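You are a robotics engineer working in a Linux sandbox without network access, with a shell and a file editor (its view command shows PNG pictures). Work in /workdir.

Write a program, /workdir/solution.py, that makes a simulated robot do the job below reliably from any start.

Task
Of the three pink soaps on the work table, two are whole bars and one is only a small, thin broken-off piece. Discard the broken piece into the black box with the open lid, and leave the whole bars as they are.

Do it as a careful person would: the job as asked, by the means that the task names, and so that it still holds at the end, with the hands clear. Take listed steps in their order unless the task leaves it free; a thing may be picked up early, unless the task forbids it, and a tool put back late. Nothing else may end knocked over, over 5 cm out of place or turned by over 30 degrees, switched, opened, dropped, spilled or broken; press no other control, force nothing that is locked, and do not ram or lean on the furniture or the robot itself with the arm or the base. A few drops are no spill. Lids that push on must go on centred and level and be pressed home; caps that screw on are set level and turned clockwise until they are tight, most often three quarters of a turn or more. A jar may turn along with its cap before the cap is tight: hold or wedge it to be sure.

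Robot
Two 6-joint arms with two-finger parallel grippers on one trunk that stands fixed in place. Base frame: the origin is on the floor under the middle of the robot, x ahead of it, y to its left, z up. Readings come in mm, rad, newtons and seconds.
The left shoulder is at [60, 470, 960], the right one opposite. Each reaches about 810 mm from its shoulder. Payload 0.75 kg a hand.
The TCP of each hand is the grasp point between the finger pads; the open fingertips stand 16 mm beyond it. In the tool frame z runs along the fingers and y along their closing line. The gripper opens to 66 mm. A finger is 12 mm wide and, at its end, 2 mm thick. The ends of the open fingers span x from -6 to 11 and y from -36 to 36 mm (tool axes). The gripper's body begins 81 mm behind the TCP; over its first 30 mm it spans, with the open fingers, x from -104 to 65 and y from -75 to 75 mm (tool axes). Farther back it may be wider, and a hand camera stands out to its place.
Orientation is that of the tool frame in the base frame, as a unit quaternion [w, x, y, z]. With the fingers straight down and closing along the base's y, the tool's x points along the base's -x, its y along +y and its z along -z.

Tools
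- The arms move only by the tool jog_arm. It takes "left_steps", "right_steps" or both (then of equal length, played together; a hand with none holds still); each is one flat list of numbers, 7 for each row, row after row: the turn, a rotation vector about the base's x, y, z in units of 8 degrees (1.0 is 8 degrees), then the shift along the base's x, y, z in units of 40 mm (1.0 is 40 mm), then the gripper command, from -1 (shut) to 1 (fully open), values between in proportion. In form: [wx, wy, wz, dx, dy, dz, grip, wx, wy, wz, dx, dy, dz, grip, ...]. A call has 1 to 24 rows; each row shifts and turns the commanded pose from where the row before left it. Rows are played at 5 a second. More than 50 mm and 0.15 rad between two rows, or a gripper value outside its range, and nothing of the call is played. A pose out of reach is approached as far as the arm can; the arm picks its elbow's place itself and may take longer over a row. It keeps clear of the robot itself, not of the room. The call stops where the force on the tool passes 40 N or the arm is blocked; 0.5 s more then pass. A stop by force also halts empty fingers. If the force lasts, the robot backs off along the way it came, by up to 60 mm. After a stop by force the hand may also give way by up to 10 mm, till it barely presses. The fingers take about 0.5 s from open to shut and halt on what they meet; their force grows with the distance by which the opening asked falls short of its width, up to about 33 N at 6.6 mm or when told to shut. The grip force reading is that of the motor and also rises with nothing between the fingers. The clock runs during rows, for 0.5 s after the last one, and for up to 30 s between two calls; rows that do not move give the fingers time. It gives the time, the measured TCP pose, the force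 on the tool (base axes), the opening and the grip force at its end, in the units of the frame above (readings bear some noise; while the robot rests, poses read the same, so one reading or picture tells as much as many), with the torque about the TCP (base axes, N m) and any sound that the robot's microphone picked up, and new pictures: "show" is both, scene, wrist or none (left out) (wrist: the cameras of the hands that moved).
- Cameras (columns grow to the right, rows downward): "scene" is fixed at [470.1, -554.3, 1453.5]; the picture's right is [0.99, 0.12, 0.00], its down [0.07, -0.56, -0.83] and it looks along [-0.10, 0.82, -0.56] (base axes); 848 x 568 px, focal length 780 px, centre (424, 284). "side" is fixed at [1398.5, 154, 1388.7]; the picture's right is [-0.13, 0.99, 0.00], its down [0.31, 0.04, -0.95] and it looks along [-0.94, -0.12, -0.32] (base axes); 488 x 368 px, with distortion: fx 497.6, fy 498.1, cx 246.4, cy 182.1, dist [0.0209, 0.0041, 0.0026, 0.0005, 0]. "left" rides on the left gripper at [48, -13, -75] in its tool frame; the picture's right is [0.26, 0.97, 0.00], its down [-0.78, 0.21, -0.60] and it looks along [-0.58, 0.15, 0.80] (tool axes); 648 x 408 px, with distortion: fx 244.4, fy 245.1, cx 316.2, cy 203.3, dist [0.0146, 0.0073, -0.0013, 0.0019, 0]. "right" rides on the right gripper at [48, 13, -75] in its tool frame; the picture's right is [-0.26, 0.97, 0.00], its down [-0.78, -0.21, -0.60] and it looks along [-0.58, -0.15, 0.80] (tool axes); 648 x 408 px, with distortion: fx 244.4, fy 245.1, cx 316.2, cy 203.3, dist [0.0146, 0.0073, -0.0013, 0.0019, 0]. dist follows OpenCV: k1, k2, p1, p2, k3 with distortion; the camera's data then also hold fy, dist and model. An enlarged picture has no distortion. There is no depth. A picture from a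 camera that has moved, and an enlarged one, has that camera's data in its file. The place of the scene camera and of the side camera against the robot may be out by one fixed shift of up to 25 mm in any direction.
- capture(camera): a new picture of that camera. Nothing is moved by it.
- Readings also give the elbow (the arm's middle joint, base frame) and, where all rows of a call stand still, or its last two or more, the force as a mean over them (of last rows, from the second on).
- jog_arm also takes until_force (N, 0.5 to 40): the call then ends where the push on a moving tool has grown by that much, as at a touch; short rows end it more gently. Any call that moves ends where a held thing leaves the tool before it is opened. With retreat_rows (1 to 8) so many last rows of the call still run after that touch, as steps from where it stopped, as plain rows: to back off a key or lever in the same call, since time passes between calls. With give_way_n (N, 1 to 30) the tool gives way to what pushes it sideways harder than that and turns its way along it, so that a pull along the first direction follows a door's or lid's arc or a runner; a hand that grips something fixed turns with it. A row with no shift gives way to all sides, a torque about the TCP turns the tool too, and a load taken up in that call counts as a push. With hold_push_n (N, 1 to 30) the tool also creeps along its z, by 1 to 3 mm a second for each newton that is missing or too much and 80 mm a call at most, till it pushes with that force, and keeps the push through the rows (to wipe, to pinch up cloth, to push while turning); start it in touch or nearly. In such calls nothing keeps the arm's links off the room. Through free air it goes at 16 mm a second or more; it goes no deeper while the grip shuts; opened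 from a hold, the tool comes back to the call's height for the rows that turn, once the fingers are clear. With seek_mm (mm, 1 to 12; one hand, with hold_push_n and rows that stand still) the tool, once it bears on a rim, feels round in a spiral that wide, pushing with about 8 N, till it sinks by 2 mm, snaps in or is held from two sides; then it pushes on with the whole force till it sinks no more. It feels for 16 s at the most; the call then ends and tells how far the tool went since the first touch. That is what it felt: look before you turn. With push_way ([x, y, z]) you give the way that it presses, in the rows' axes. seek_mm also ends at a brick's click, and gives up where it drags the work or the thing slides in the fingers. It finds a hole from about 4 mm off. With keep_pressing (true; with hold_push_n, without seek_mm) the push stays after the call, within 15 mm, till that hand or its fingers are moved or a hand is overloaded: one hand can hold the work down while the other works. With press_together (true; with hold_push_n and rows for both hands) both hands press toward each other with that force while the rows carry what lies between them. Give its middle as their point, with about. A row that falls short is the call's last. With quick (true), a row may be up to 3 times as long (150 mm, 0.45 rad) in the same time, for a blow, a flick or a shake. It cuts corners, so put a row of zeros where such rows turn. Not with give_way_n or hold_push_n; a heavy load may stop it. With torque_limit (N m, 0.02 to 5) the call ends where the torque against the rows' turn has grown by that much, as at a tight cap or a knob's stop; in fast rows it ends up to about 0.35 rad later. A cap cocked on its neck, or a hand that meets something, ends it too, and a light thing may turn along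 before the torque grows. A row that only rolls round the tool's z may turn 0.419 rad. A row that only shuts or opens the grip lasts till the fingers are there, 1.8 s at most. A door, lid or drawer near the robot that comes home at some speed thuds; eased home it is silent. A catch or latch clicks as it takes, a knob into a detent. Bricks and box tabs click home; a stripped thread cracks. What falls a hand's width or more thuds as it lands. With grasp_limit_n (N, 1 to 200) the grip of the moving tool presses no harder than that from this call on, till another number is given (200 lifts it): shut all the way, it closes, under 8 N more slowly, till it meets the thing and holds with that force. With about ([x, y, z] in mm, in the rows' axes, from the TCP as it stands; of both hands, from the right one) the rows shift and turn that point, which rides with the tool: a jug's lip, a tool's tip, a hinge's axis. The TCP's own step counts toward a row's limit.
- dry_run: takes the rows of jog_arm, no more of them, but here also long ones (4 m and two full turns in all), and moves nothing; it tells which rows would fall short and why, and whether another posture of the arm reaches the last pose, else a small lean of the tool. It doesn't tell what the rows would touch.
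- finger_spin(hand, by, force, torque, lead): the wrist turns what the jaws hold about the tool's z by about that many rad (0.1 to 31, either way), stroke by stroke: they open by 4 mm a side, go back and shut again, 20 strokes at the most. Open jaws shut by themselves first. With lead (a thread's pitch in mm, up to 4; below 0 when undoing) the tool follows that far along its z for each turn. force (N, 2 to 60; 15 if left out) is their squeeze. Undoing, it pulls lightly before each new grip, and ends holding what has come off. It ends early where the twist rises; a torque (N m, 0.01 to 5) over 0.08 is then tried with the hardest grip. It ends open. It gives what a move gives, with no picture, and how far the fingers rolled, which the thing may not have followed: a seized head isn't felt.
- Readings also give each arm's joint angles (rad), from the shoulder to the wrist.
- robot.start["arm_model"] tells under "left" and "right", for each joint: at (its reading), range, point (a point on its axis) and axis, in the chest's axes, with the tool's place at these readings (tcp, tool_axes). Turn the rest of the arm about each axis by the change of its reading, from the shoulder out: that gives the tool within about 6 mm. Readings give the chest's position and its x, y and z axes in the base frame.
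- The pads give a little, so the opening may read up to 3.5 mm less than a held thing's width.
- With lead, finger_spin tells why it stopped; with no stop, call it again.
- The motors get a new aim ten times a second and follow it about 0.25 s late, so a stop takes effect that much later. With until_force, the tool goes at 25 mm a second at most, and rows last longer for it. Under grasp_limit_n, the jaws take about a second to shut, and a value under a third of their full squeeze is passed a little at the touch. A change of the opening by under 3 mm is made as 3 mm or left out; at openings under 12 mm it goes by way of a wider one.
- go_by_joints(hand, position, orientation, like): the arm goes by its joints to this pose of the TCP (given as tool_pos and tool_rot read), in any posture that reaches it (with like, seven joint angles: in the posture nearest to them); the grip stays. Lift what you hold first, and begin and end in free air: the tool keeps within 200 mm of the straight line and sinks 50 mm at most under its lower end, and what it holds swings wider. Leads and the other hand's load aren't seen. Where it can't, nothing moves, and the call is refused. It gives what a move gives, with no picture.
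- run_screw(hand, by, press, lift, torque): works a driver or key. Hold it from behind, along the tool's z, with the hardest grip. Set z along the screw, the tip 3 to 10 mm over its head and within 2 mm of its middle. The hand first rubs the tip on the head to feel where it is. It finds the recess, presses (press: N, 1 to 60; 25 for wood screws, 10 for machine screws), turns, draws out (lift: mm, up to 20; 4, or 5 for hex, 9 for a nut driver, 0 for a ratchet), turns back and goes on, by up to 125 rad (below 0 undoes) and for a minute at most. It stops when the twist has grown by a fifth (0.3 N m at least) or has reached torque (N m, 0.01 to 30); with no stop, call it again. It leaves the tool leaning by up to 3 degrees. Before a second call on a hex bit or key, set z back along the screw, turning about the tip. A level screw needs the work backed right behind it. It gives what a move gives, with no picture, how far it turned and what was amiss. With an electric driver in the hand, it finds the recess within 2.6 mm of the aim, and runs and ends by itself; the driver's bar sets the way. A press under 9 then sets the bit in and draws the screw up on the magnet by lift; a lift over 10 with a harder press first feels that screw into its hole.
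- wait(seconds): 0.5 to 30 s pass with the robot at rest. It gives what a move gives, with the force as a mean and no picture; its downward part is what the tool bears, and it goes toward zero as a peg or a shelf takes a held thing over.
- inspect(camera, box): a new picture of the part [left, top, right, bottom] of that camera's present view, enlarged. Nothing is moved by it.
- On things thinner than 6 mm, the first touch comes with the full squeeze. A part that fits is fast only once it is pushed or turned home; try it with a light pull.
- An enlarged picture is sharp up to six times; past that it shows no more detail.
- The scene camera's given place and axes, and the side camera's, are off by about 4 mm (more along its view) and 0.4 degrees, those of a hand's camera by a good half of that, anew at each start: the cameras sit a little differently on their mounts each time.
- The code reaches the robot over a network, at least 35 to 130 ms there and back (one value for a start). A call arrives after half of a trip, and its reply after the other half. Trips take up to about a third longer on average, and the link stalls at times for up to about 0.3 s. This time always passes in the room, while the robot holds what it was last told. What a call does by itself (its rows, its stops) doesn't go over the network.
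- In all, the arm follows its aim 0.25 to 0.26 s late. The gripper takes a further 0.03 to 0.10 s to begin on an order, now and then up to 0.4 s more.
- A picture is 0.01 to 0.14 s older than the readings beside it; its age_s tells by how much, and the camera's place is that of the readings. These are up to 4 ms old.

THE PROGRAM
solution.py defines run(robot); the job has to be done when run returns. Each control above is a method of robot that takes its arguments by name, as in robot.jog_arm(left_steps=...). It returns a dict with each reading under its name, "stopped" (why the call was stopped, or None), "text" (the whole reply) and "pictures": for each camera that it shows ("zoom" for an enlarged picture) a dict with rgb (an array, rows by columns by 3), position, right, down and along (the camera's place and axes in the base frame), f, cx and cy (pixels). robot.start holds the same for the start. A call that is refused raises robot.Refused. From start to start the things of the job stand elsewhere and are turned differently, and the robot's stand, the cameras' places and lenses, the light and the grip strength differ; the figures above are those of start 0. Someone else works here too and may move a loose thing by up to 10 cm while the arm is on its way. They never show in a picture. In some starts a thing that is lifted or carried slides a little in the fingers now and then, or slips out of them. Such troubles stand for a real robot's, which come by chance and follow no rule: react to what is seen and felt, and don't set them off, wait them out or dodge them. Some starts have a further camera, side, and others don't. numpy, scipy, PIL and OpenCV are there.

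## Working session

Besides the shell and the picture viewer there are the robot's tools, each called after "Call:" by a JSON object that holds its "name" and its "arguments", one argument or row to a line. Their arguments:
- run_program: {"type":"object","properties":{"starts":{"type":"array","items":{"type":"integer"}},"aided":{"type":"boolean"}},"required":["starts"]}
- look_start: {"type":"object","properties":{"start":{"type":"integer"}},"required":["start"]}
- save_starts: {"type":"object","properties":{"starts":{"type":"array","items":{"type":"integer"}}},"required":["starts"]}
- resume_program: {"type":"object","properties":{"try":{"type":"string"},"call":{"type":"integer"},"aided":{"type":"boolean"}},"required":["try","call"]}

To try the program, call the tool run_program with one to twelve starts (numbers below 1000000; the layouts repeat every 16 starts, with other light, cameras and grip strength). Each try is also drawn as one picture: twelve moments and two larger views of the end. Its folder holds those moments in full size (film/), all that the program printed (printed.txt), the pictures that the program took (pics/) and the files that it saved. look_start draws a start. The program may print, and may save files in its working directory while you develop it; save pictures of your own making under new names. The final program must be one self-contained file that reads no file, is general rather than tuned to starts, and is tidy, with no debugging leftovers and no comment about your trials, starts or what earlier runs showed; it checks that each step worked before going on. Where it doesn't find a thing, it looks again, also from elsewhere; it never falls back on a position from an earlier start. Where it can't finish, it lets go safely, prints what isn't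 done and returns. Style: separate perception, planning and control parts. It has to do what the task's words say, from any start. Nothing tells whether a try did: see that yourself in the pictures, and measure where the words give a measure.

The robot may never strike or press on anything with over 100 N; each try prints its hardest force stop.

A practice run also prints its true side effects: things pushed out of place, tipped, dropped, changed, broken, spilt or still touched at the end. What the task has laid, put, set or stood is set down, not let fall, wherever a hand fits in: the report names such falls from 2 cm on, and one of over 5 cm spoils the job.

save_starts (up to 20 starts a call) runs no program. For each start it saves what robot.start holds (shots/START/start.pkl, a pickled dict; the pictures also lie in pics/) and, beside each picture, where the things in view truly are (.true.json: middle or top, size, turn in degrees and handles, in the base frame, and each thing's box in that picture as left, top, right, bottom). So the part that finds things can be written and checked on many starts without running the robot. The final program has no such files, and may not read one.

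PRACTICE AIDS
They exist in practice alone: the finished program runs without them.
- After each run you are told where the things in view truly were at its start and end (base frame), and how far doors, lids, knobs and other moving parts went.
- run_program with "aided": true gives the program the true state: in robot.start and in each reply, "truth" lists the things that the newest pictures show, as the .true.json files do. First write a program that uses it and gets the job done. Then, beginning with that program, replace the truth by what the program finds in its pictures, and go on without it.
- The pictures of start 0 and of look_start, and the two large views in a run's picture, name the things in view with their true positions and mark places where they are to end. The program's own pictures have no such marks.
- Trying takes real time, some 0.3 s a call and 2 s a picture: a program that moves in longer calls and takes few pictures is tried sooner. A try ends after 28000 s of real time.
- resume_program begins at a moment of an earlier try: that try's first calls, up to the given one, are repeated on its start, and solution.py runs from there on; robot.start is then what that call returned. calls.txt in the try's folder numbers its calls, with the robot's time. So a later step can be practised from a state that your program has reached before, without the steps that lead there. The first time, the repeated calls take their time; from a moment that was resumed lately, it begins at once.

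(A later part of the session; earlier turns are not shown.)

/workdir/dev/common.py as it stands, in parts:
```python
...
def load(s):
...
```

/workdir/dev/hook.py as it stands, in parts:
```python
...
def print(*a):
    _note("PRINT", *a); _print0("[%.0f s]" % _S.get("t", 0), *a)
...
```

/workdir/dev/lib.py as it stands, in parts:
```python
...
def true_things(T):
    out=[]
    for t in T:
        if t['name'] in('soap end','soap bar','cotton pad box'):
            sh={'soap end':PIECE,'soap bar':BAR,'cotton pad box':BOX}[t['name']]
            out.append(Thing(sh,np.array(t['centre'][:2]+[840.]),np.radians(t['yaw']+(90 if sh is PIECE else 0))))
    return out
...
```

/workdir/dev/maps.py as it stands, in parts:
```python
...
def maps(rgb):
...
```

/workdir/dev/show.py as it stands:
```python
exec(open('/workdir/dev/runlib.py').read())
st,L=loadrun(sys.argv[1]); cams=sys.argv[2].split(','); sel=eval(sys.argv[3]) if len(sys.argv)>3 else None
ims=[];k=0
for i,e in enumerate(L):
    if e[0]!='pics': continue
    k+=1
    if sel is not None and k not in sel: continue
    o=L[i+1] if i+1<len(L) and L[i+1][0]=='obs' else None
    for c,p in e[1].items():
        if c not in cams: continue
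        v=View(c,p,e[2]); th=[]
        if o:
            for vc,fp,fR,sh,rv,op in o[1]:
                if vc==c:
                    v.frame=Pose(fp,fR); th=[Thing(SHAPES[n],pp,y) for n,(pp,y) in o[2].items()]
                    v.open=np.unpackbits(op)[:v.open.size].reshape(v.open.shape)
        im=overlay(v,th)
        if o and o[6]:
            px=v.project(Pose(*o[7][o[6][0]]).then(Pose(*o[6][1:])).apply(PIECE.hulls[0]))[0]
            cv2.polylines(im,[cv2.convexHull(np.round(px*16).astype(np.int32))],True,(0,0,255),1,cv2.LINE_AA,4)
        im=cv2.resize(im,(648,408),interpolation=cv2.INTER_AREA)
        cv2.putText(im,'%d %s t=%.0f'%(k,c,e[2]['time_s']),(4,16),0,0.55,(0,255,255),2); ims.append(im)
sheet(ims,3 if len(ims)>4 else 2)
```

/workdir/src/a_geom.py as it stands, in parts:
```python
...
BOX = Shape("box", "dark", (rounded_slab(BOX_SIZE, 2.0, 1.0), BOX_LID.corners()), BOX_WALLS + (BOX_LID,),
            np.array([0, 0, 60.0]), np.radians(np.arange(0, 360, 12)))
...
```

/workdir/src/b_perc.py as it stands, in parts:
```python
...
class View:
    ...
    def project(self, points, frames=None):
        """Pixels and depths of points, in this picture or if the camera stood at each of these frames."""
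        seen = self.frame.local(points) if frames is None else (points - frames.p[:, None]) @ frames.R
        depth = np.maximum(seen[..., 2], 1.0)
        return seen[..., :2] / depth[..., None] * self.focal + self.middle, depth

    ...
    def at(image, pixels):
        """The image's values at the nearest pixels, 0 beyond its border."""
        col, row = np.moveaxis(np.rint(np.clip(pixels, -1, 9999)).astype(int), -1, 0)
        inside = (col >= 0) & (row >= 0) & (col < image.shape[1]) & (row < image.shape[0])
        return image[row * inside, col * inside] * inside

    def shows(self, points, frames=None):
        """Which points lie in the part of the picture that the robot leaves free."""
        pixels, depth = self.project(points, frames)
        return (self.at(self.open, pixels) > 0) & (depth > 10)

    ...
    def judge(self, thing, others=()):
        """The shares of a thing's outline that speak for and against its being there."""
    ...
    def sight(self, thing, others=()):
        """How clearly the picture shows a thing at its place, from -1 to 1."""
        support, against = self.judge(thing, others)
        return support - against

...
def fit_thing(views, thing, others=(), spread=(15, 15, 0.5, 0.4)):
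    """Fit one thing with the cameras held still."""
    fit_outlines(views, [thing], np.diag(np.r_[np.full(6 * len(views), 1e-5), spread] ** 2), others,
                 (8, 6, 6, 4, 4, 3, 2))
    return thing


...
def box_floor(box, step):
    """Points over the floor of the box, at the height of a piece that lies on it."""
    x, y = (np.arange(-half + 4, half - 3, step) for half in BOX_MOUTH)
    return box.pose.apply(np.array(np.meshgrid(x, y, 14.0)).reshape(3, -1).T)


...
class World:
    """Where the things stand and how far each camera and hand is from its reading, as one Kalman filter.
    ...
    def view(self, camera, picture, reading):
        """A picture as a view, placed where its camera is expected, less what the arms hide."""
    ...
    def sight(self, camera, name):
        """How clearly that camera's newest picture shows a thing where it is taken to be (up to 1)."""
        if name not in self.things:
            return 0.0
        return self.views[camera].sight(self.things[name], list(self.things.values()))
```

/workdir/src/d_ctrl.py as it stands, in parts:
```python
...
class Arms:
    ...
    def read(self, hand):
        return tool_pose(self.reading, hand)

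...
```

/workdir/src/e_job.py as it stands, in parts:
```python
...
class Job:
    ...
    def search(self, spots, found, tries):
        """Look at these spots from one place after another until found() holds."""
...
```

```bash
cd /workdir && cat dev/runlib.py dev/lib.py dev/t6.py; cat runs/010_start8/notes.txt | cut -c1-220; echo; head -60 runs/010_start11/notes.txt | cut -c1-220
```

```text
exec(open('/workdir/dev/lib.py').read())
def loadrun(name):
    d=sorted(glob.glob('/workdir/runs/*%s'%name))[-1]
    st,L=pickle.load(open(d+'/log.pkl','rb'))
    for e in L:
        if e[0]=='pics':
            for p in e[1].values(): p['rgb']=cv2.imdecode(p['rgb'],-1)
    return st,L
def truth(r):
    t=r.get('truth') or []
    return t.get('things',[]) if isinstance(t,dict) else t
import glob,sys,pickle,json
exec(''.join(open(f).read() for f in sorted(glob.glob('/workdir/src/*.py'))))
sys.path.insert(0,'/workdir/dev')
from common import load
np.set_printoptions(precision=1,suppress=True,linewidth=200)
def true_things(T):
    out=[]
    for t in T:
        if t['name'] in('soap end','soap bar','cotton pad box'):
            sh={'soap end':PIECE,'soap bar':BAR,'cotton pad box':BOX}[t['name']]
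            out.append(Thing(sh,np.array(t['centre'][:2]+[840.]),np.radians(t['yaw']+(90 if sh is PIECE else 0))))
    return out
def overlay(v,things,k=1,gamma=0.7):
    im=(255*(v.rgb[:,:,::-1]/255.)**gamma).astype(np.uint8)
    im=cv2.resize(im,None,fx=k,fy=k,interpolation=cv2.INTER_CUBIC)
    cs,_=cv2.findContours(v.open,cv2.RETR_LIST,cv2.CHAIN_APPROX_SIMPLE)
    cv2.drawContours(im,[(c*k).astype(np.int32) for c in cs],-1,(255,128,0),1)
    for t in things:
        for _,px in v.hulls(t):
            cv2.polylines(im,[np.round(np.clip((px+.5)*k-.5,-3000,3000)*16).astype(np.int32)],True,{'piece':(0,0,255),'bar':(0,255,0),'box':(0,255,255)}.get(t.shape.name,(255,0,255)),1,cv2.LINE_AA,4)
    return im
def sheet(ims,cols,fn='/workdir/dev/v.png',size=None):
    if size: ims=[cv2.resize(i,size,interpolation=cv2.INTER_AREA) for i in ims]
    while len(ims)%cols: ims.append(np.zeros_like(ims[0]))
    cv2.imwrite(fn,np.vstack([np.hstack(ims[i:i+cols]) for i in range(0,len(ims),cols)]))
def errors(w,T,skip=()):
    tr=true_things(T); out={}
    cr=[t for t in T if 'crank' in t['name']]
    if cr: tr.append(Thing(MACHINE,np.array(cr[0]['pivot'][:2]+[840.]),0.))
    for n,t in w.things.items():
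        c=[x for x in tr if x.shape is t.shape]
        if not c: continue
        x=min(c,key=lambda x:np.linalg.norm(x.p-t.p))
        per=360 if t.shape in(BOX,MACHINE) else 180
        out[n]=np.r_[t.p-x.p,(np.degrees(t.yaw-x.yaw)+per/2)%per-per/2]
    m=np.median([e[:2] for n,e in out.items() if n!='machine'],0) if out else np.zeros(2)
    return ' '.join(['common %s'%m]+['%s%s'%(n[0]+n[-1],np.round(out[n]-np.r_[m,0,0]).astype(int)) if n in out else n+':NONE' for n in SHAPES if n not in skip])
exec(open('/workdir/dev/lib.py').read())
order=sys.argv[1].split(','); ims=[]
for s in eval(sys.argv[2]):
    d,T=load(s); w=World(d)
    for c in order:
        w.observe([w.view(c,d['pictures'][c],d)],thorough=False); print(s,c,errors(w,T))
    w.observe([w.view(c,d['pictures'][c],d) for c in order],thorough=True); print(s,'all',errors(w,T))
    for c in order:
        v=w.views[c]; ims.append(cv2.resize(overlay(v,list(w.things.values())),(560,380),interpolation=cv2.INTER_AREA))
        print('   ',c,v.offset.shift,np.degrees(v.offset.rotvec))
sheet(ims,len(order))
   0.0 look 0 s - 1.5s new ['bar 1', 'bar 2', 'box', 'piece'] gone [] pe:0.99 bx:0.38 doubt 
   0.0 look 0 s - 0.7s new ['box'] gone [] pe:0.91 bx:0.60 doubt 
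   0.0 look 0 l - 0.2s new [] gone [] pe:0.73 bx:0.39 doubt 6.2 6.7
   0.0 look 0 r - 0.1s new [] gone [] pe:0.00 bx:0.48 doubt 7.0 7.1
   0.0 route 0.0s left True len 115 clr 40.00
   4.8 route 0.1s right True len 276 clr 40.00
   8.8 look 1 sslr T 5.7s new ['machine'] gone [] pe:0.99/0.87/0.63/0.56 bx:0.21/0.62/0.69/0.88 me:0.08/-0.03/0.09/0.24 doubt 4.1 4.3 5.1 5.0
   8.8 grasp 0.6s left cost 0.00 open 51 tilt 1 cam down rel [-1.3 -0.  17.7] str 0.84 clr 40.00
   8.8 grasp 0.5s right cost 1.68 open 51 tilt 41 cam down rel [-8.6  1.1 19.2] str 0.92 clr 11.75
   8.8 release 2.9s left cost 1.83 open 31 tilt 91 cam down rel [-24.9 -21.3 129.9] str 0.89 clr 11.75
   8.8 release 2.2s right cost 1.48 open 31 tilt 70 cam up rel [  7.4 -26.4 126.4] str 0.91 clr 14.68
   8.8 choose 6.2s left 1.83 direct
  22.4 set_opening 0.0s left 51.00 51.00
  22.4 route 0.0s left True len 342 clr 40.00
  26.6 look 2 sl - 1.3s new [] gone [] pe:0.93/1.00 bx:0.23/0.13 me:0.08/0.00 doubt 1.4 1.6
  29.3 settle 0.0s True miss [-0.4  1.6  0.5  0.3  0.1  0.3] F [-17.2  16.   -4.9]
  30.0 look 3 sl - 1.1s new [] gone [] pe:0.85/1.00 bx:0.22/0.14 me:0.08/0.00 doubt 1.1 1.4
  34.3 settle 0.0s True miss [ 0.2  0.2  1.6 -0.  -0.   0.1] F [ 4.4 -5.3  5.2]
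  35.0 look 4 sl - 0.9s new [] gone [] pe:0.47/1.00 bx:0.22/0.07 me:0.09/0.00 doubt 0.8 1.2
  37.4 settle 0.0s True miss [ 0.8  0.  -1.2 -0.1  0.1  0.1] F [ 2.7 -4.9  6. ]
  38.2 look 5 sl - 0.8s new [] gone [] pe:0.34/1.00 bx:0.19/0.06 me:0.08/0.00 doubt 0.6 1.1
  40.4 settle 0.0s True miss [-0.2  0.7 -0.5  0.1  0.1  0.2] F [ 4.  -4.2  7.2]
  41.1 look 6 sl - 0.8s new ['box'] gone [] pe:0.22/0.99 bx:0.38/0.01 me:0.08/0.00 doubt 0.5 1.8
  41.1 settle 0.0s False miss [-0.   0.7 -0.8 -0.1  0.1 -0.1] F [ 2.2 -3.9  5.8]
  43.4 set_opening 0.0s left 0.00 29.90
  46.4 look 7 sl - 0.1s new [] gone ['piece'] bx:0.38/0.00 me:0.08/0.00 doubt 1.8
  46.4 route 0.7s left True len 321 clr 17.95
  58.2 look 8 sl - 0.1s new [] gone [] bx:0.36/-0.00 me:0.09/0.00 doubt 3.0
  59.7 settle 0.0s True miss [ 2.4  1.2  2.1 -0.   0.1  0.7] F [-1.  -5.8  1.3]
  60.5 look 9 sl - 0.1s new [] gone [] bx:0.37/-0.03 me:0.09/0.00 doubt 3.0
  63.7 settle 0.0s True miss [-0.7  0.5  0.2 -0.  -0.1 -0.2] F [-2.7 14.   3.8]
  64.5 look 10 sl - 0.1s new [] gone [] bx:0.33/-0.04 me:0.09/0.00 doubt 3.2
  66.1 settle 0.0s True miss [ 1.1 -0.7  0.3  0.   0.2  0.1] F [-5.7 14.8  4.4]
  66.9 look 11 sl - 0.1s new [] gone [] bx:0.33/-0.03 me:0.08/0.00 doubt 3.3
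  68.3 settle 0.0s True miss [-0.1 -0.5  1.1  0.   0.1  0.2] F [-6.  14.4  4.1]
  69.1 look 12 sl - 0.1s new [] gone [] bx:0.33/-0.08 me:0.07/0.00 doubt 3.3
  69.1 settle 0.0s False miss [-0.2 -0.3  1.   0.1  0.1  0. ] F [-5.7 14.1  4.6]
  70.8 set_opening 0.0s left 43.40 42.90
  74.1 set_opening 0.0s left 66.00 65.90
  74.9 look 13 sl T 1.4s new [] gone [] bx:0.36/-0.03 me:0.08/0.00 doubt 3.0
  74.9 pink_in_box 0.0s left 0.00 of 0
  74.9 viewpoint 0.3s left 48 0.71 [ 285.7  -42.  1098.2]
  74.9 viewpoint 0.4s right 48 0.53 [ 292.5 -122.4 1078.8]
  78.8 route 0.0s left True len 456 clr 40.00
  84.0 route 0.0s right True len 212 clr 40.00
  88.9 look 14 sr T 2.2s new ['box'] gone [] bx:0.15/0.19 me:0.09/0.00 doubt 4.6
  88.9 pink_in_box 0.0s right 0.00 of 0
  88.9 pink_in_box 0.0s right 0.00 of 0
  88.9 route 0.0s right True len 204 clr 40.00
  96.4 look 15 sslr T 4.8s new ['box'] gone [] bx:0.21/0.62/0.69/0.85 me:0.09/-0.03/0.01/0.21 doubt 3.9 4.7
  96.4 viewpoint 0.2s left 56 3.59 [ 298.4  385.3 1155.4]
  96.4 viewpoint 0.2s right 56 3.83 [ 364.2 -296.3 1142. ]
  96.4 route 0.0s left True len 76 clr 40.00
 105.1 look 16 sl T 2.5s new [] gone [] bx:0.25/0.31 me:0.09/-0.03 doubt 3.6
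 105.1 viewpoint 0.2s left 31 6.11 [ 357.6  391.4 1142.2]
 105.1 viewpoint 0.1s right 31 6.49 [ 357.6  -38.1 1130.9]
 105.1 route 0.0s left True len 64 clr 40.00
 110.2 look 17 sl T 2.4s new [] gone [] bx:0.26/0.26 me:0.08/-0.02 doubt 3.2
 110.2 viewpoint 0.2s left 31 6.01 [ 358.4  393.3 1142.2]
 110.2 viewpoint 0.1s right 31 6.49 [ 357.6  -38.1 1143.3]
 110.2 route 0.0s left True len 4 clr 40.00
 115.0 look 18 sl T 2.4s new [] gone [] bx:0.22/0.29 me:0.09/-0.02 doubt 3.0
 115.0 viewpoint 0.2s left 31 6.01 [ 357.6  393.2 1144.8]
 115.0 viewpoint 0.1s right 31 6.49 [ 361.8  -38.1 1128.6]
 115.0 route 0.0s left True len 3 clr 40.00
 119.8 look 19 sl T 2.4s new [] gone [] bx:0.23/0.29 me:0.09/-0.04 doubt 2.9
 119.8 PRINT Setback: the piece is nowhere to be seen.
 123.5 set_opening 0.0s left 66.00 65.90
 124.2 look 20 sl T 2.4s new [] gone [] bx:0.23/0.31 me:0.08/-0.01 doubt 2.8
 124.2 pink_in_box 0.0s left 0.00 of 0
 124.2 viewpoint 0.2s left 48 1.03 [ 543.6   19.1 1085.5]
 124.2 viewpoint 0.2s right 48 3.22 [ 527.5   46.4 1080.2]
 124.2 route 0.0s left True len 435 clr 40.00
 137.1 look 21 sl T 1.6s new [] gone [] bx:0.23/0.06 me:0.09/0.00 doubt 2.9
 137.1 pink_in_box 0.0s left 0.00 of 4380
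 137.1 pink_in_box 0.0s left 0.00 of 4380
 137.1 route 0.0s left True len 405 clr 40.00
 147.6 look 22 sslr T 4.5s new ['box'] gone [] bx:0.21/0.61/0.75/0.87 me:0.09/-0.03/0.01/0.24 doubt 4.2 4.2
 147.6 viewpoint 0.2s left 53 3.84 [ 292.   367.1 1131.5]
 147.6 viewpoint 0.2s right 53 3.96 [ 417.8 -376.7 1150.9]
 147.6 route 0.0s left True len 65 clr 40.00
 156.0 look 23 sl T 2.3s new [] gone [] bx:0.22/0.50 me:0.09/-0.04 doubt 3.8
 156.0 viewpoint 0.2s left 32 6.12 [ 357.1  367.5 1130.6]
 156.0 viewpoint 0.1s right 32 6.46 [ 357.1  -54.5 1144.8]
 156.0 route 0.0s left True len 69 clr 40.00
 160.8 look 24 sl T 2.3s new [] gone [] bx:0.22/0.35 me:0.08/-0.03 doubt 3.3
 160.8 viewpoint 0.2s left 32 6.01 [ 357.1  370.3 1128.9]
 160.8 viewpoint 0.1s right 32 6.46 [ 357.1  -54.5 1143.3]
 160.8 route 0.0s left True len 5 clr 40.00
 165.5 look 25 sl T 2.2s new [] gone [] bx:0.24/0.32 me:0.09/-0.04 doubt 3.1
 165.5 viewpoint 0.2s left 32 6.01 [ 357.1  371.4 1130.7]
 165.5 viewpoint 0.1s right 32 6.46 [ 357.1  -54.5 1128. ]
 165.5 route 0.0s left True len 3 clr 40.00
 170.1 look 26 sl T 2.2s new [] gone [] bx:0.23/0.36 me:0.08/-0.03 doubt 2.9
 170.1 PRINT Setback: the piece is nowhere to be seen.
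 173.6 set_opening 0.0s left 66.00 65.90
 174.4 look 27 sl T 2.2s new [] gone [] bx:0.24/0.35 me:0.09/-0.02 doubt 2.8
 174.4 pink_in_box 0.0s left 0.00 of 0
 174.4 viewpoint 0.2s left 48 0.93 [ 586.9   56.  1071. ]
 174.4 viewpoint 0.1s right 48 2.54 [ 548.9   64.2 1060.9]
 174.4 route 0.0s left True len 424 clr 40.00
 184.7 look 28 sl T 1.5s new [] gone [] bx:0.23/0.45 me:0.09/0.00 doubt 2.4
 184.7 pink_in_box 0.0s left 0.00 of 4408
 184.7 pink_in_box 0.0s left 0.00 of 4408
 184.7 route 0.0s left True len 418 clr 40.00
 195.1 look 29 sslr T 4.6s new [] gone [] bx:0.25/0.60/0.66/0.88 me:0.09/-0.03/0.06/0.23 doubt 4.1 3.9
 195.1 viewpoint 0.2s left 55 3.59 [ 268.7  374.9 1127.5]
 195.1 viewpoint 0.2s right 55 3.88 [ 354.6 -323.4 1160.3]
 195.1 route 0.0s left True len 71 clr 40.00
 203.5 look 30 sl T 2.3s new [] gone [] bx:0.24/0.55 me:0.09/-0.03 doubt 3.9
 203.5 viewpoint 0.2s left 31 6.14 [ 357.6  373.6 1130.8]
 203.5 viewpoint 0.1s right 31 6.49 [ 357.6  -38.1 1145.8]
 203.5 route 0.0s left True len 87 clr 40.00
 208.6 look 31 sl T 2.2s new [] gone [] bx:0.23/0.40 me:0.08/-0.04 doubt 3.4
 208.6 viewpoint 0.2s left 31 6.01 [ 357.6  378.8 1130.2]
 208.6 viewpoint 0.1s right 31 6.49 [ 357.6  -38.1 1138.4]
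 208.6 route 0.0s left True len 4 clr 40.00
 213.2 look 32 sl T 2.2s new [] gone [] bx:0.24/0.38 me:0.09/-0.04 doubt 3.1
 213.2 viewpoint 0.2s left 31 6.01 [ 357.6  380.1 1129.9]
 213.2 viewpoint 0.1s right 31 6.49 [ 357.8  -38.1 1134.8]
 213.2 route 0.0s left True len 2 clr 40.00
 217.7 look 33 sl T 2.2s new [] gone [] bx:0.24/0.40 me:0.09/-0.04 doubt 3.0
 217.7 PRINT Setback: the piece is nowhere to be seen.
 221.2 set_opening 0.0s left 66.00 65.90
 222.0 look 34 sl T 2.2s new [] gone [] bx:0.24/0.38 me:0.09/-0.05 doubt 2.8
 222.0 pink_in_box 0.0s left 0.00 of 0
 222.0 viewpoint 0.3s left 48 0.94 [ 589.9   60.4 1064. ]
 222.0 viewpoint 0.1s right 48 2.72 [ 566.3   44.5 1100.5]
 222.0 route 0.0s left True len 431 clr 40.00
 232.3 look 35 sl T 1.5s new [] gone [] bx:0.23/-0.03 me:0.08/0.00 doubt 2.9
 232.3 pink_in_box 0.0s left 0.00 of 3848
 232.3 viewpoint 0.2s left 6 0.05 [ 586.4   53.6 1069.5]
 232.3 viewpoint 0.1s right 6 2.58 [ 573.9   47.5 1066.4]
 232.3 route 0.0s left True len 12 clr 38.06
 236.2 look 36 sl T 1.5s new [] gone [] bx:0.24/0.79 me:0.09/0.00 doubt 2.1
 236.2 pink_in_box 0.0s left 0.00 of 4408
 236.2 pink_in_box 0.0s left 0.00 of 4408
 236.2 route 0.0s left True len 418 clr 40.00
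 247.1 look 37 sslr T 4.7s new ['machine'] gone [] bx:0.24/0.59/0.68/0.86 me:0.08/-0.02/0.07/0.24 doubt 4.0 3.6
 247.1 viewpoint 0.3s left 53 3.76 [ 264.6  378.1 1069.9]
 247.1 viewpoint 0.2s right 53 3.94 [ 291.  -340.1 1178.8]
 247.1 route 0.0s left True len 112 clr 40.00
 255.4 look 38 sl T 2.3s new [] gone [] bx:0.23/0.51 me:0.08/-0.01 doubt 3.6
 255.4 viewpoint 0.2s left 31 6.15 [ 357.6  376.3 1072.3]
 255.4 viewpoint 0.1s right 31 6.49 [ 357.6  -38.1 1130.5]
 255.4 route 0.0s left True len 92 clr 40.00
 260.5 look 39 sl T 2.2s new [] gone [] bx:0.24/0.39 me:0.08/-0.02 doubt 3.0
 260.5 viewpoint 0.2s left 31 6.01 [ 357.6  373.2 1073.2]
 260.5 viewpoint 0.1s right 31 6.49 [ 357.6  -38.1 1137.3]
 260.5 route 0.0s left True len 6 clr 40.00
 265.1 look 40 sl T 2.2s new [] gone [] bx:0.24/0.33 me:0.08/-0.03 doubt 2.8
 265.1 viewpoint 0.2s left 31 6.01 [ 357.6  374.5 1074.7]
 265.1 viewpoint 0.1s right 31 6.49 [ 357.6  -38.1 1133.3]
 265.1 route 0.0s left True len 2 clr 40.00
 269.8 look 41 sl T 2.2s new [] gone [] bx:0.25/0.34 me:0.08/-0.04 doubt 2.6
 269.8 PRINT Setback: the piece is nowhere to be seen.
 269.8 route 0.0s left True len 125 clr 40.00
 274.5 PRINT Not done: the broken piece was not seen in the box.

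   0.0 look 0 s - 1.4s new ['bar 1', 'bar 2', 'box', 'piece'] gone [] pe:0.97 bx:0.49 doubt 
   0.0 look 0 s - 1.3s new ['box'] gone [] pe:0.99 bx:0.53 doubt 
   0.0 look 0 l - 0.1s new [] gone [] pe:0.94 bx:0.00 doubt 8.8 9.8
   0.0 look 0 r - 0.5s new ['box'] gone [] pe:0.00 bx:0.66 doubt 6.6 7.3
   0.0 route 0.0s left True len 244 clr 40.00
   6.3 route 0.0s right True len 136 clr 40.00
   9.9 look 1 sslr T 6.3s new ['box', 'machine'] gone [] pe:0.97/0.99/0.38/1.00 bx:-0.10/0.53/0.00/0.77 me:0.16/0.09/0.22/0.31 doubt 6.1 6.3 4.9 4.6
   9.9 grasp 0.8s left cost 0.71 open 51 tilt 31 cam up rel [-8.   0.3 18. ] str 0.91 clr 20.29
   9.9 grasp 1.0s right cost 1.75 open 51 tilt 43 cam down rel [-9.4 -1.  19.1] str 0.92 clr 15.53
   9.9 release 1.4s left cost 7.21 open 31 tilt 92 cam up rel [-30.9 -14.8 205.1] str 0.97 clr 15.09
   9.9 release 3.9s right cost 0.67 open 31 tilt 36 cam up rel [  1.2 -16.9 122.3] str 0.81 clr 14.72
   9.9 choose 7.1s right 2.42 direct
  25.4 set_opening 0.0s right 51.00 50.90
  25.4 route 0.0s right True len 455 clr 40.00
  30.5 look 2 sr - 1.2s new ['box'] gone [] pe:0.98/0.98 bx:0.50/0.01 me:0.11/0.02 doubt 1.4 2.4
  33.2 settle 0.0s True miss [-0.  -0.9  0.5 -0.2  0.1 -0. ] F [ -9.4 -22.8  -0.7]
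  34.0 look 3 sr - 0.2s new [] gone [] pe:0.98/0.98 bx:0.50/0.01 me:0.11/0.01 doubt 1.3 2.2
  36.3 settle 0.0s True miss [ 2.8 -0.1 -0.   0.1  0.  -0.2] F [-13.2 -21.9   1.6]
  37.2 look 4 sr - 0.2s new [] gone [] pe:0.90/0.97 bx:0.50/0.00 me:0.11/0.00 doubt 1.1 2.0
  39.0 settle 0.0s True miss [ 0.1 -0.   0.7 -0.1 -0.1 -0.1] F [-13.7 -21.5   2.5]
  39.9 look 5 sr - 0.2s new [] gone [] pe:0.61/0.89 bx:0.51/0.00 me:0.11/0.00 doubt 0.9 1.9
  41.6 settle 0.0s True miss [-0.7 -1.1 -0.3 -0.2 -0.1 -0.3] F [-13.8 -24.2   1. ]
  42.4 look 6 sr - 0.2s new [] gone [] pe:0.44/0.85 bx:0.51/0.00 me:0.11/0.00 doubt 0.7 1.9
  42.4 settle 0.0s False miss [-0.7 -1.1 -0.7 -0.1 -0.1 -0.2] F [-13.  -23.5   1.4]
  44.3 set_opening 0.0s right 0.00 30.60
  47.1 look 7 sr - 0.1s new [] gone ['piece'] bx:0.50/0.03 me:0.11/0.02 doubt 2.2
  47.1 route 0.5s right False len 173 clr 26.22
  47.1 PRINT Setback: the right hand has no clear way.
  48.8 look 8 sr T 1.4s new [] gone ['machine'] bx:0.50/0.05 doubt 2.2
  48.8 release 0.3s right cost 20562.17 open 32 tilt 90 cam down rel [ 27.8  13.9 116.6] str 1.06 clr -4.44
  48.8 set_down 0.5s right cost 0.07 open 32 tilt 43 cam down rel [420.8  42.9 859.8] str 0.88 clr 11.58
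  48.8 route 0.5s right True len 86 clr 34.40
  59.8 load [ 2.1  0.  15.4] -> [ 3.2  1.6 14.4] turned [-0.4 -0.9  0.3]
  59.8 look 9 sr - 0.2s new [] gone [] bx:0.50/0.08 doubt 3.6
  59.8 settle 0.0s False miss [ 5.6  4.   1.7  1.7 -3.1 -0.5] F [18.3 16.  -3.1]
  63.8 settle 0.0s True miss [ 0.6 -0.1  0.4 -0.   0.2 -0.1] F [-14.8 -15.3   2.2]
  64.6 look 10 sr - 0.2s new [] gone [] bx:0.51/0.09 doubt 3.7
  66.5 settle 0.0s True miss [0.1 1.  0.5 0.1 0.  0.1] F [-14.3 -16.2   2.4]
  67.3 look 11 sr - 0.2s new [] gone [] bx:0.50/0.04 doubt 3.8
  69.0 settle 0.0s True miss [-0.2  0.2 -0.5 -0.  -0.1  0.2] F [-13.8 -16.4   2.9]
  69.9 look 12 sr - 0.2s new [] gone [] bx:0.50/0.04 doubt 3.4
  74.0 settle 0.0s True miss [-0.6 -1.9 -5.4 -0.3 -0.3  0.6] F [3.7 3.7 6.2]
  74.8 look 13 sr - 0.2s new [] gone [] bx:0.50/0.05 doubt 3.4
  77.8 settle 0.0s True miss [-0.2 -1.2 -5.9 -0.4  0.3  0.1] F [ 5.2  6.7 10.3]
  79.9 set_opening 0.0s right 44.10 44.50
  83.6 set_opening 0.0s right 66.00 65.50
  84.5 look 14 sr T 1.7s new ['piece'] gone [] pe:0.00/0.56 bx:0.51/0.08 doubt 1.5 2.2
  84.5 grasp 0.3s left cost 0.06 open 51 tilt 9 cam down rel [ 0.4  0.  18.6] str 0.88 clr 14.33
  84.5 grasp 0.4s right cost 0.89 open 51 tilt 35 cam down rel [-6.4  0.2 19.4] str 0.90 clr 28.44
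  84.5 release 2.8s left cost 1.22 open 31 tilt 64 cam up rel [ -4.1 -20.6 125.4] str 0.89 clr 14.49
  84.5 release 0.2s right cost 20564.42 open 31 tilt 91 cam down rel [ 26.7  12.8 125.1] str 1.06 clr -4.65
  84.5 choose 3.8s left 1.28 direct
  84.5 route 0.0s right True len 447 clr 40.00
  95.8 set_opening 0.0s left 51.00 50.90
  95.8 route 0.0s left True len 374 clr 40.00
 100.3 look 15 sl - 0.3s new [] gone [] pe:0.75/0.72 bx:0.50/0.00 doubt 1.4 2.1
 102.1 settle 0.0s True miss [ 0.7  3.6 -1.7  0.3  0.5  0.4] F [ 0.6 -0.3  4.2]
 102.9 look 16 sl - 0.3s new [] gone [] pe:0.75/0.72 bx:0.51/0.00 doubt 1.2 2.0
 105.5 settle 0.0s True miss [-0.5 -0.9 -1.2  0.2  0.   0.1] F [-4.7  3.8  1.9]
 106.3 look 17 sl - 0.2s new [] gone [] pe:0.63/0.68 bx:0.51/0.00 doubt 0.9 1.9
```

```bash
cd /workdir && export OMP_NUM_THREADS=1 OPENBLAS_NUM_THREADS=1 && python dev/show.py 010_start8 scene,left,right,side "[1,5,6]" && cp dev/v.png dev/v8.png && python dev/show.py 010_start11 scene,left,right,side "[1,2]" && cp dev/v.png dev/v11.png
```

```text
(no output)
```

View /workdir/dev/v8.png

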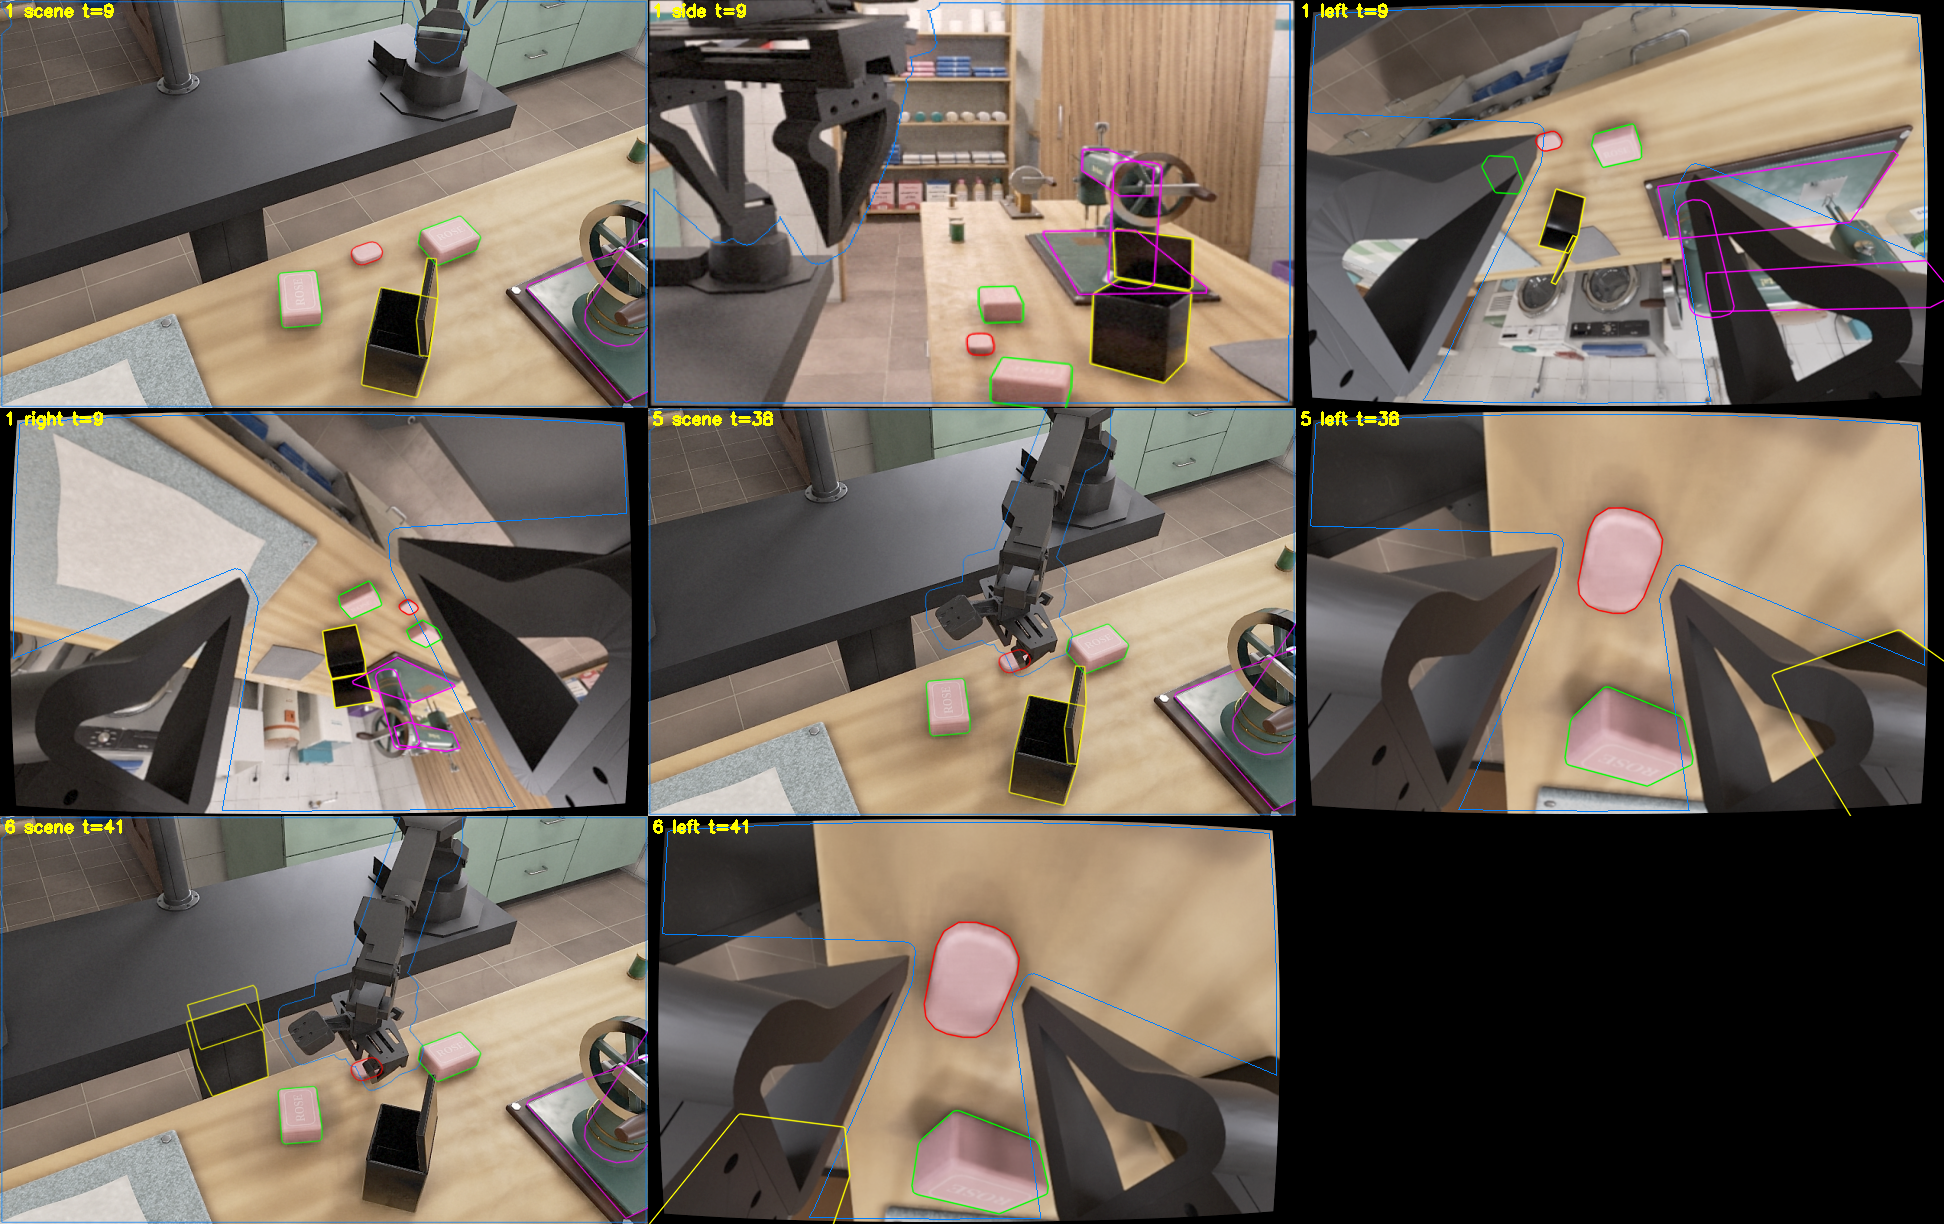

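View /workdir/dev/v11.png

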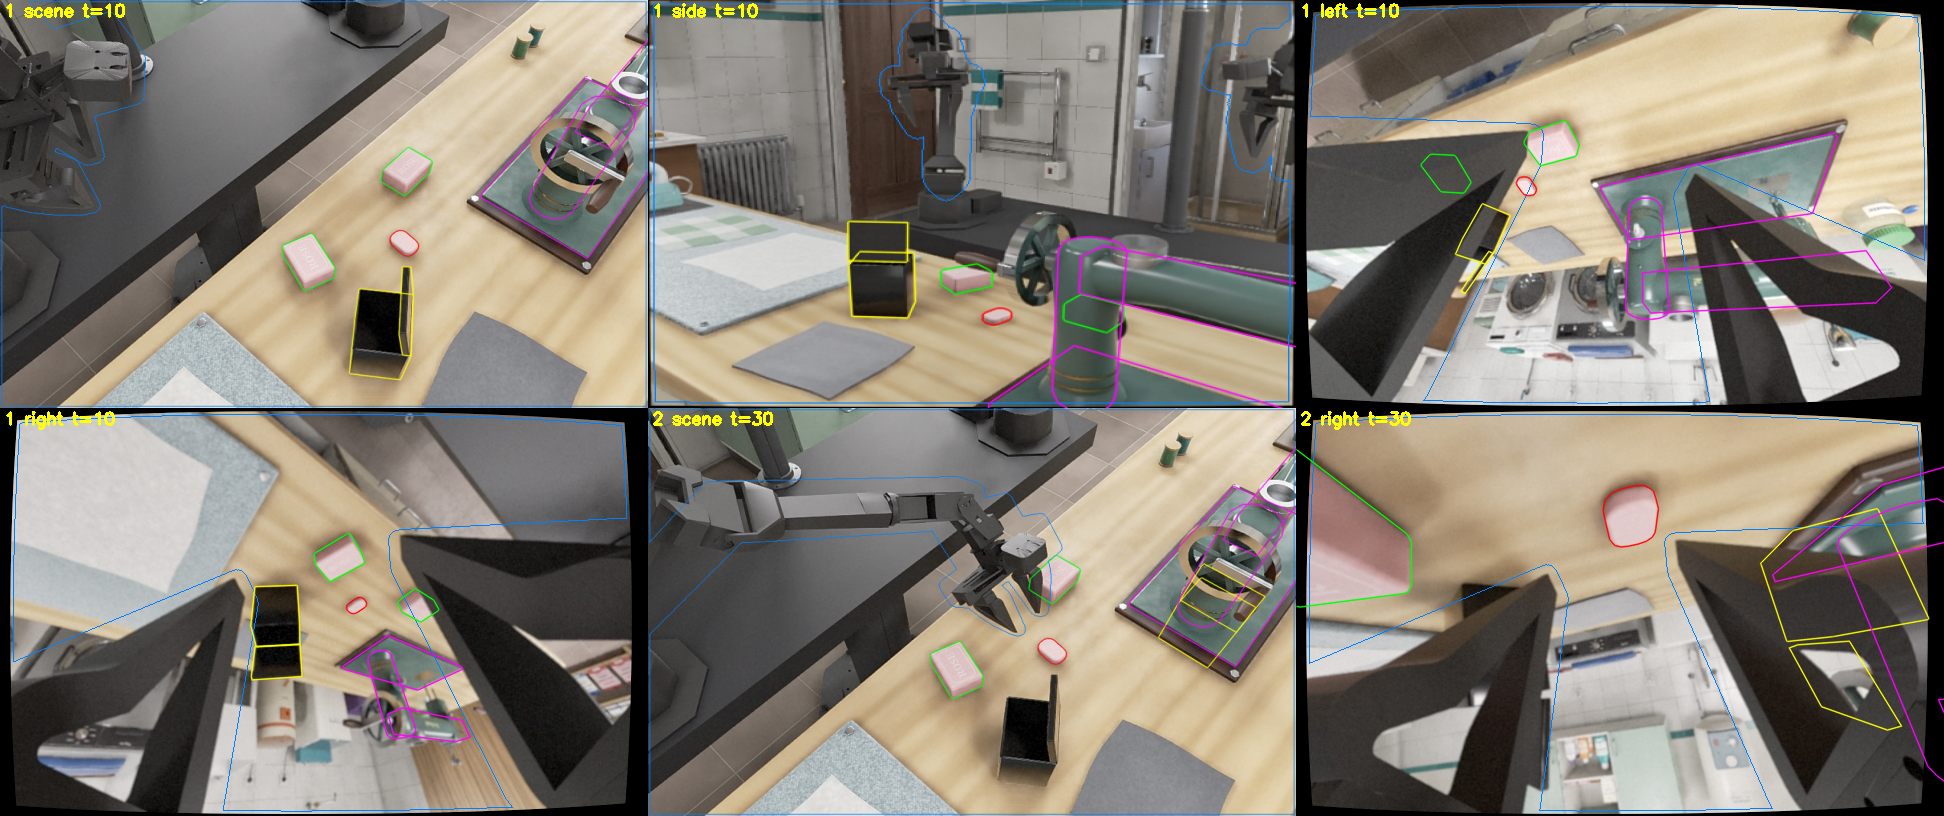

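```bash
cd /workdir && cat dev/common.py; cat > dev/s1.py <<'E'
exec(open('/workdir/dev/lib.py').read())
# features of true and false box candidates in start pictures
def level(v):
    image = cv2.GaussianBlur(v.rgb.astype(np.float32), (0, 0), 0.7) + 2
    red, blue = np.log(image[..., 0] / image[..., 1]), np.log(image[..., 2] / image[..., 1])
    lv = image.max(axis=2)
    wooden = (blue < -0.14) & (blue > -0.6) & (red > 0.04) & (red < 0.33) & (lv > 105)
    return lv/np.median(lv[wooden])
def feats(v,t,L):
    pts=box_floor(t,6.)+[0,0,88]
    sh=v.shows(pts); px=v.project(pts)[0][sh]
    m=np.percentile(v.at(L,px),[25,50,75]) if len(px)>5 else np.full(3,np.nan)
    a=np.linspace(0,2*np.pi,24,endpoint=False); ring=t.p+75*np.c_[np.cos(a),np.sin(a),0*a]
    w=v.at(v.maps['wood'],v.project(ring)[0]).mean()
    return 'sup %.2f ag %.2f mouth %.2f %.2f %.2f ring %.2f'%(*v.judge(t),*m,w)
for s in eval(sys.argv[1]):
    d,T=load(s); w=World(d); tb=[t for t in true_things(T) if t.shape is BOX][0]
    for c in d['pictures']:
        v=w.view(c,d['pictures'][c],d); L=level(v)
        for r in search(v,BOX,5):
            r=fit_thing([v],r); dist=np.linalg.norm(r.p-tb.p)
            if v.sight(r)>0.2: print(s,c,'TRUE' if dist<70 else 'false',feats(v,r,L),'at',r.p[:2].round(),'dyaw %.0f'%((np.degrees(r.yaw-tb.yaw)+180)%360-180))
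E
export OMP_NUM_THREADS=1 OPENBLAS_NUM_THREADS=1; (python dev/s1.py "range(0,18)" > dev/o1.txt &  python dev/s1.py "range(18,36)" > dev/o2.txt; wait); cat dev/o1.txt dev/o2.txt > dev/s1.txt; for c in scene side left right; do for k in TRUE false; do echo $c $k; grep " $c $k" dev/s1.txt | awk '{print $5,$7,$9,$10,$11,$13}' | python -c "
import sys,numpy as np
np.set_printoptions(precision=2,suppress=True)
a=np.array([[float(x) for x in l.split()] for l in sys.stdin]); print(len(a)); 
if len(a): print(np.nanpercentile(a,[0,5,50,95,100],axis=0))"; done; done
```

```text
import pickle, json, numpy as np, cv2
from scipy.spatial.transform import Rotation as Rot
def load(s):
    d=pickle.load(open(f'/workdir/shots/{s}/start.pkl','rb'))
    T=[];seen=set()
    for c in d['pictures']:
        for t in json.load(open(f'/workdir/shots/{s}/pics/000_{c}.true.json'))['things']:
            k=(t['name'],tuple(t['centre']))
            if k in seen: continue
            seen.add(k);T.append(t)
    return d,T
def proj(p,X):
    R=np.array([p['right'],p['down'],p['along']])
    c=(np.atleast_2d(X)-p['position'])@R.T
    x=c[:,0]/c[:,2];y=c[:,1]/c[:,2]
    if 'dist' in p:
        k1,k2,p1,p2,k3=p['dist'];r2=x*x+y*y;g=1+k1*r2+k2*r2*r2+k3*r2**3
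        x,y=x*g+2*p1*x*y+p2*(r2+2*x*x),y*g+p1*(r2+2*y*y)+2*p2*x*y
    return np.c_[p['f']*x+p['cx'],p.get('fy',p['f'])*y+p['cy']]
def corners(t):
    s=np.array(t['size'])/2
    P=np.array([[a,b,c] for a in(-1,1) for b in(-1,1) for c in(-1,1)])*s
    return P@Rot.from_euler('z',t['yaw'],degrees=True).as_matrix().T+t['centre']
E=[(i,j) for i in range(8) for j in range(i) if bin(i^j).count('1')==1]
def drawbox(im,p,C,col=(0,255,0),k=1,off=(0,0)):
    u=(proj(p,C)-off+0.5)*k-0.5
    for i,j in E: cv2.line(im,tuple(np.round(u[i]*16).astype(int)),tuple(np.round(u[j]*16).astype(int)),col,1,cv2.LINE_AA,4)
scene TRUE
69
[[0.31 0.   0.01 0.02 0.02 0.21]
 [0.33 0.   0.01 0.02 0.02 0.25]
 [0.6  0.09 0.02 0.03 0.03 0.7 ]
 [0.84 0.28 0.12 0.17 0.24 0.83]
 [0.87 0.35 0.15 0.22 0.6  0.85]]
scene false
44
[[0.24 0.   0.03 0.03 0.04 0.  ]
 [0.25 0.   0.1  0.11 0.11 0.01]
 [0.31 0.02 0.23 0.28 0.39 0.34]
 [0.45 0.08 0.36 0.43 0.65 0.55]
 [0.59 0.1  0.38 0.54 0.84 0.6 ]]
side TRUE
125
[[0.24 0.   0.02 0.02 0.03 0.08]
 [0.32 0.   0.02 0.03 0.04 0.25]
 [0.46 0.04 0.04 0.07 0.13 0.6 ]
 [0.75 0.16 0.2  0.24 0.43 0.79]
 [0.96 0.24 0.34 0.41 0.78 0.83]]
side false
28
[[0.26 0.   0.02 0.03 0.05 0.  ]
 [0.26 0.   0.02 0.04 0.06 0.15]
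 [0.38 0.02 0.11 0.2  0.36 0.42]
 [0.53 0.08 0.83 1.07 1.11 0.64]
 [0.61 0.09 1.07 1.09 1.14 0.67]]
left TRUE
12
[[0.32 0.   0.01 0.02 0.02 0.36]
 [0.33 0.   0.01 0.02 0.02 0.37]
 [0.43 0.01 0.02 0.02 0.04 0.42]
 [0.61 0.07 0.09 0.14 0.17 0.75]
 [0.65 0.08 0.11 0.17 0.21 0.76]]
left false
149
[[0.22 0.   0.1  0.16 0.21 0.  ]
 [0.24 0.   0.16 0.23 0.27 0.  ]
 [0.32 0.02 0.22 0.28 0.35 0.31]
 [0.4  0.08 0.3  0.37 0.52 0.54]
 [0.42 0.11 0.35 0.62 0.85 0.61]]
right TRUE
61
[[0.25 0.   0.01 0.01 0.02 0.08]
 [0.27 0.   0.01 0.02 0.02 0.25]
 [0.43 0.07 0.02 0.02 0.04 0.67]
 [0.68 0.21 0.1  0.13 0.76 0.78]
 [0.83 0.24 0.21 0.23 1.02 0.79]]
right false
42
[[0.25 0.   0.02 0.03 0.06 0.14]
 [0.26 0.   0.06 0.07 0.09 0.17]
 [0.33 0.03 0.39 0.48 0.55 0.33]
 [0.42 0.09 0.54 0.59 1.02 0.44]
 [0.45 0.1  0.55 0.75 1.08 0.53]]
```

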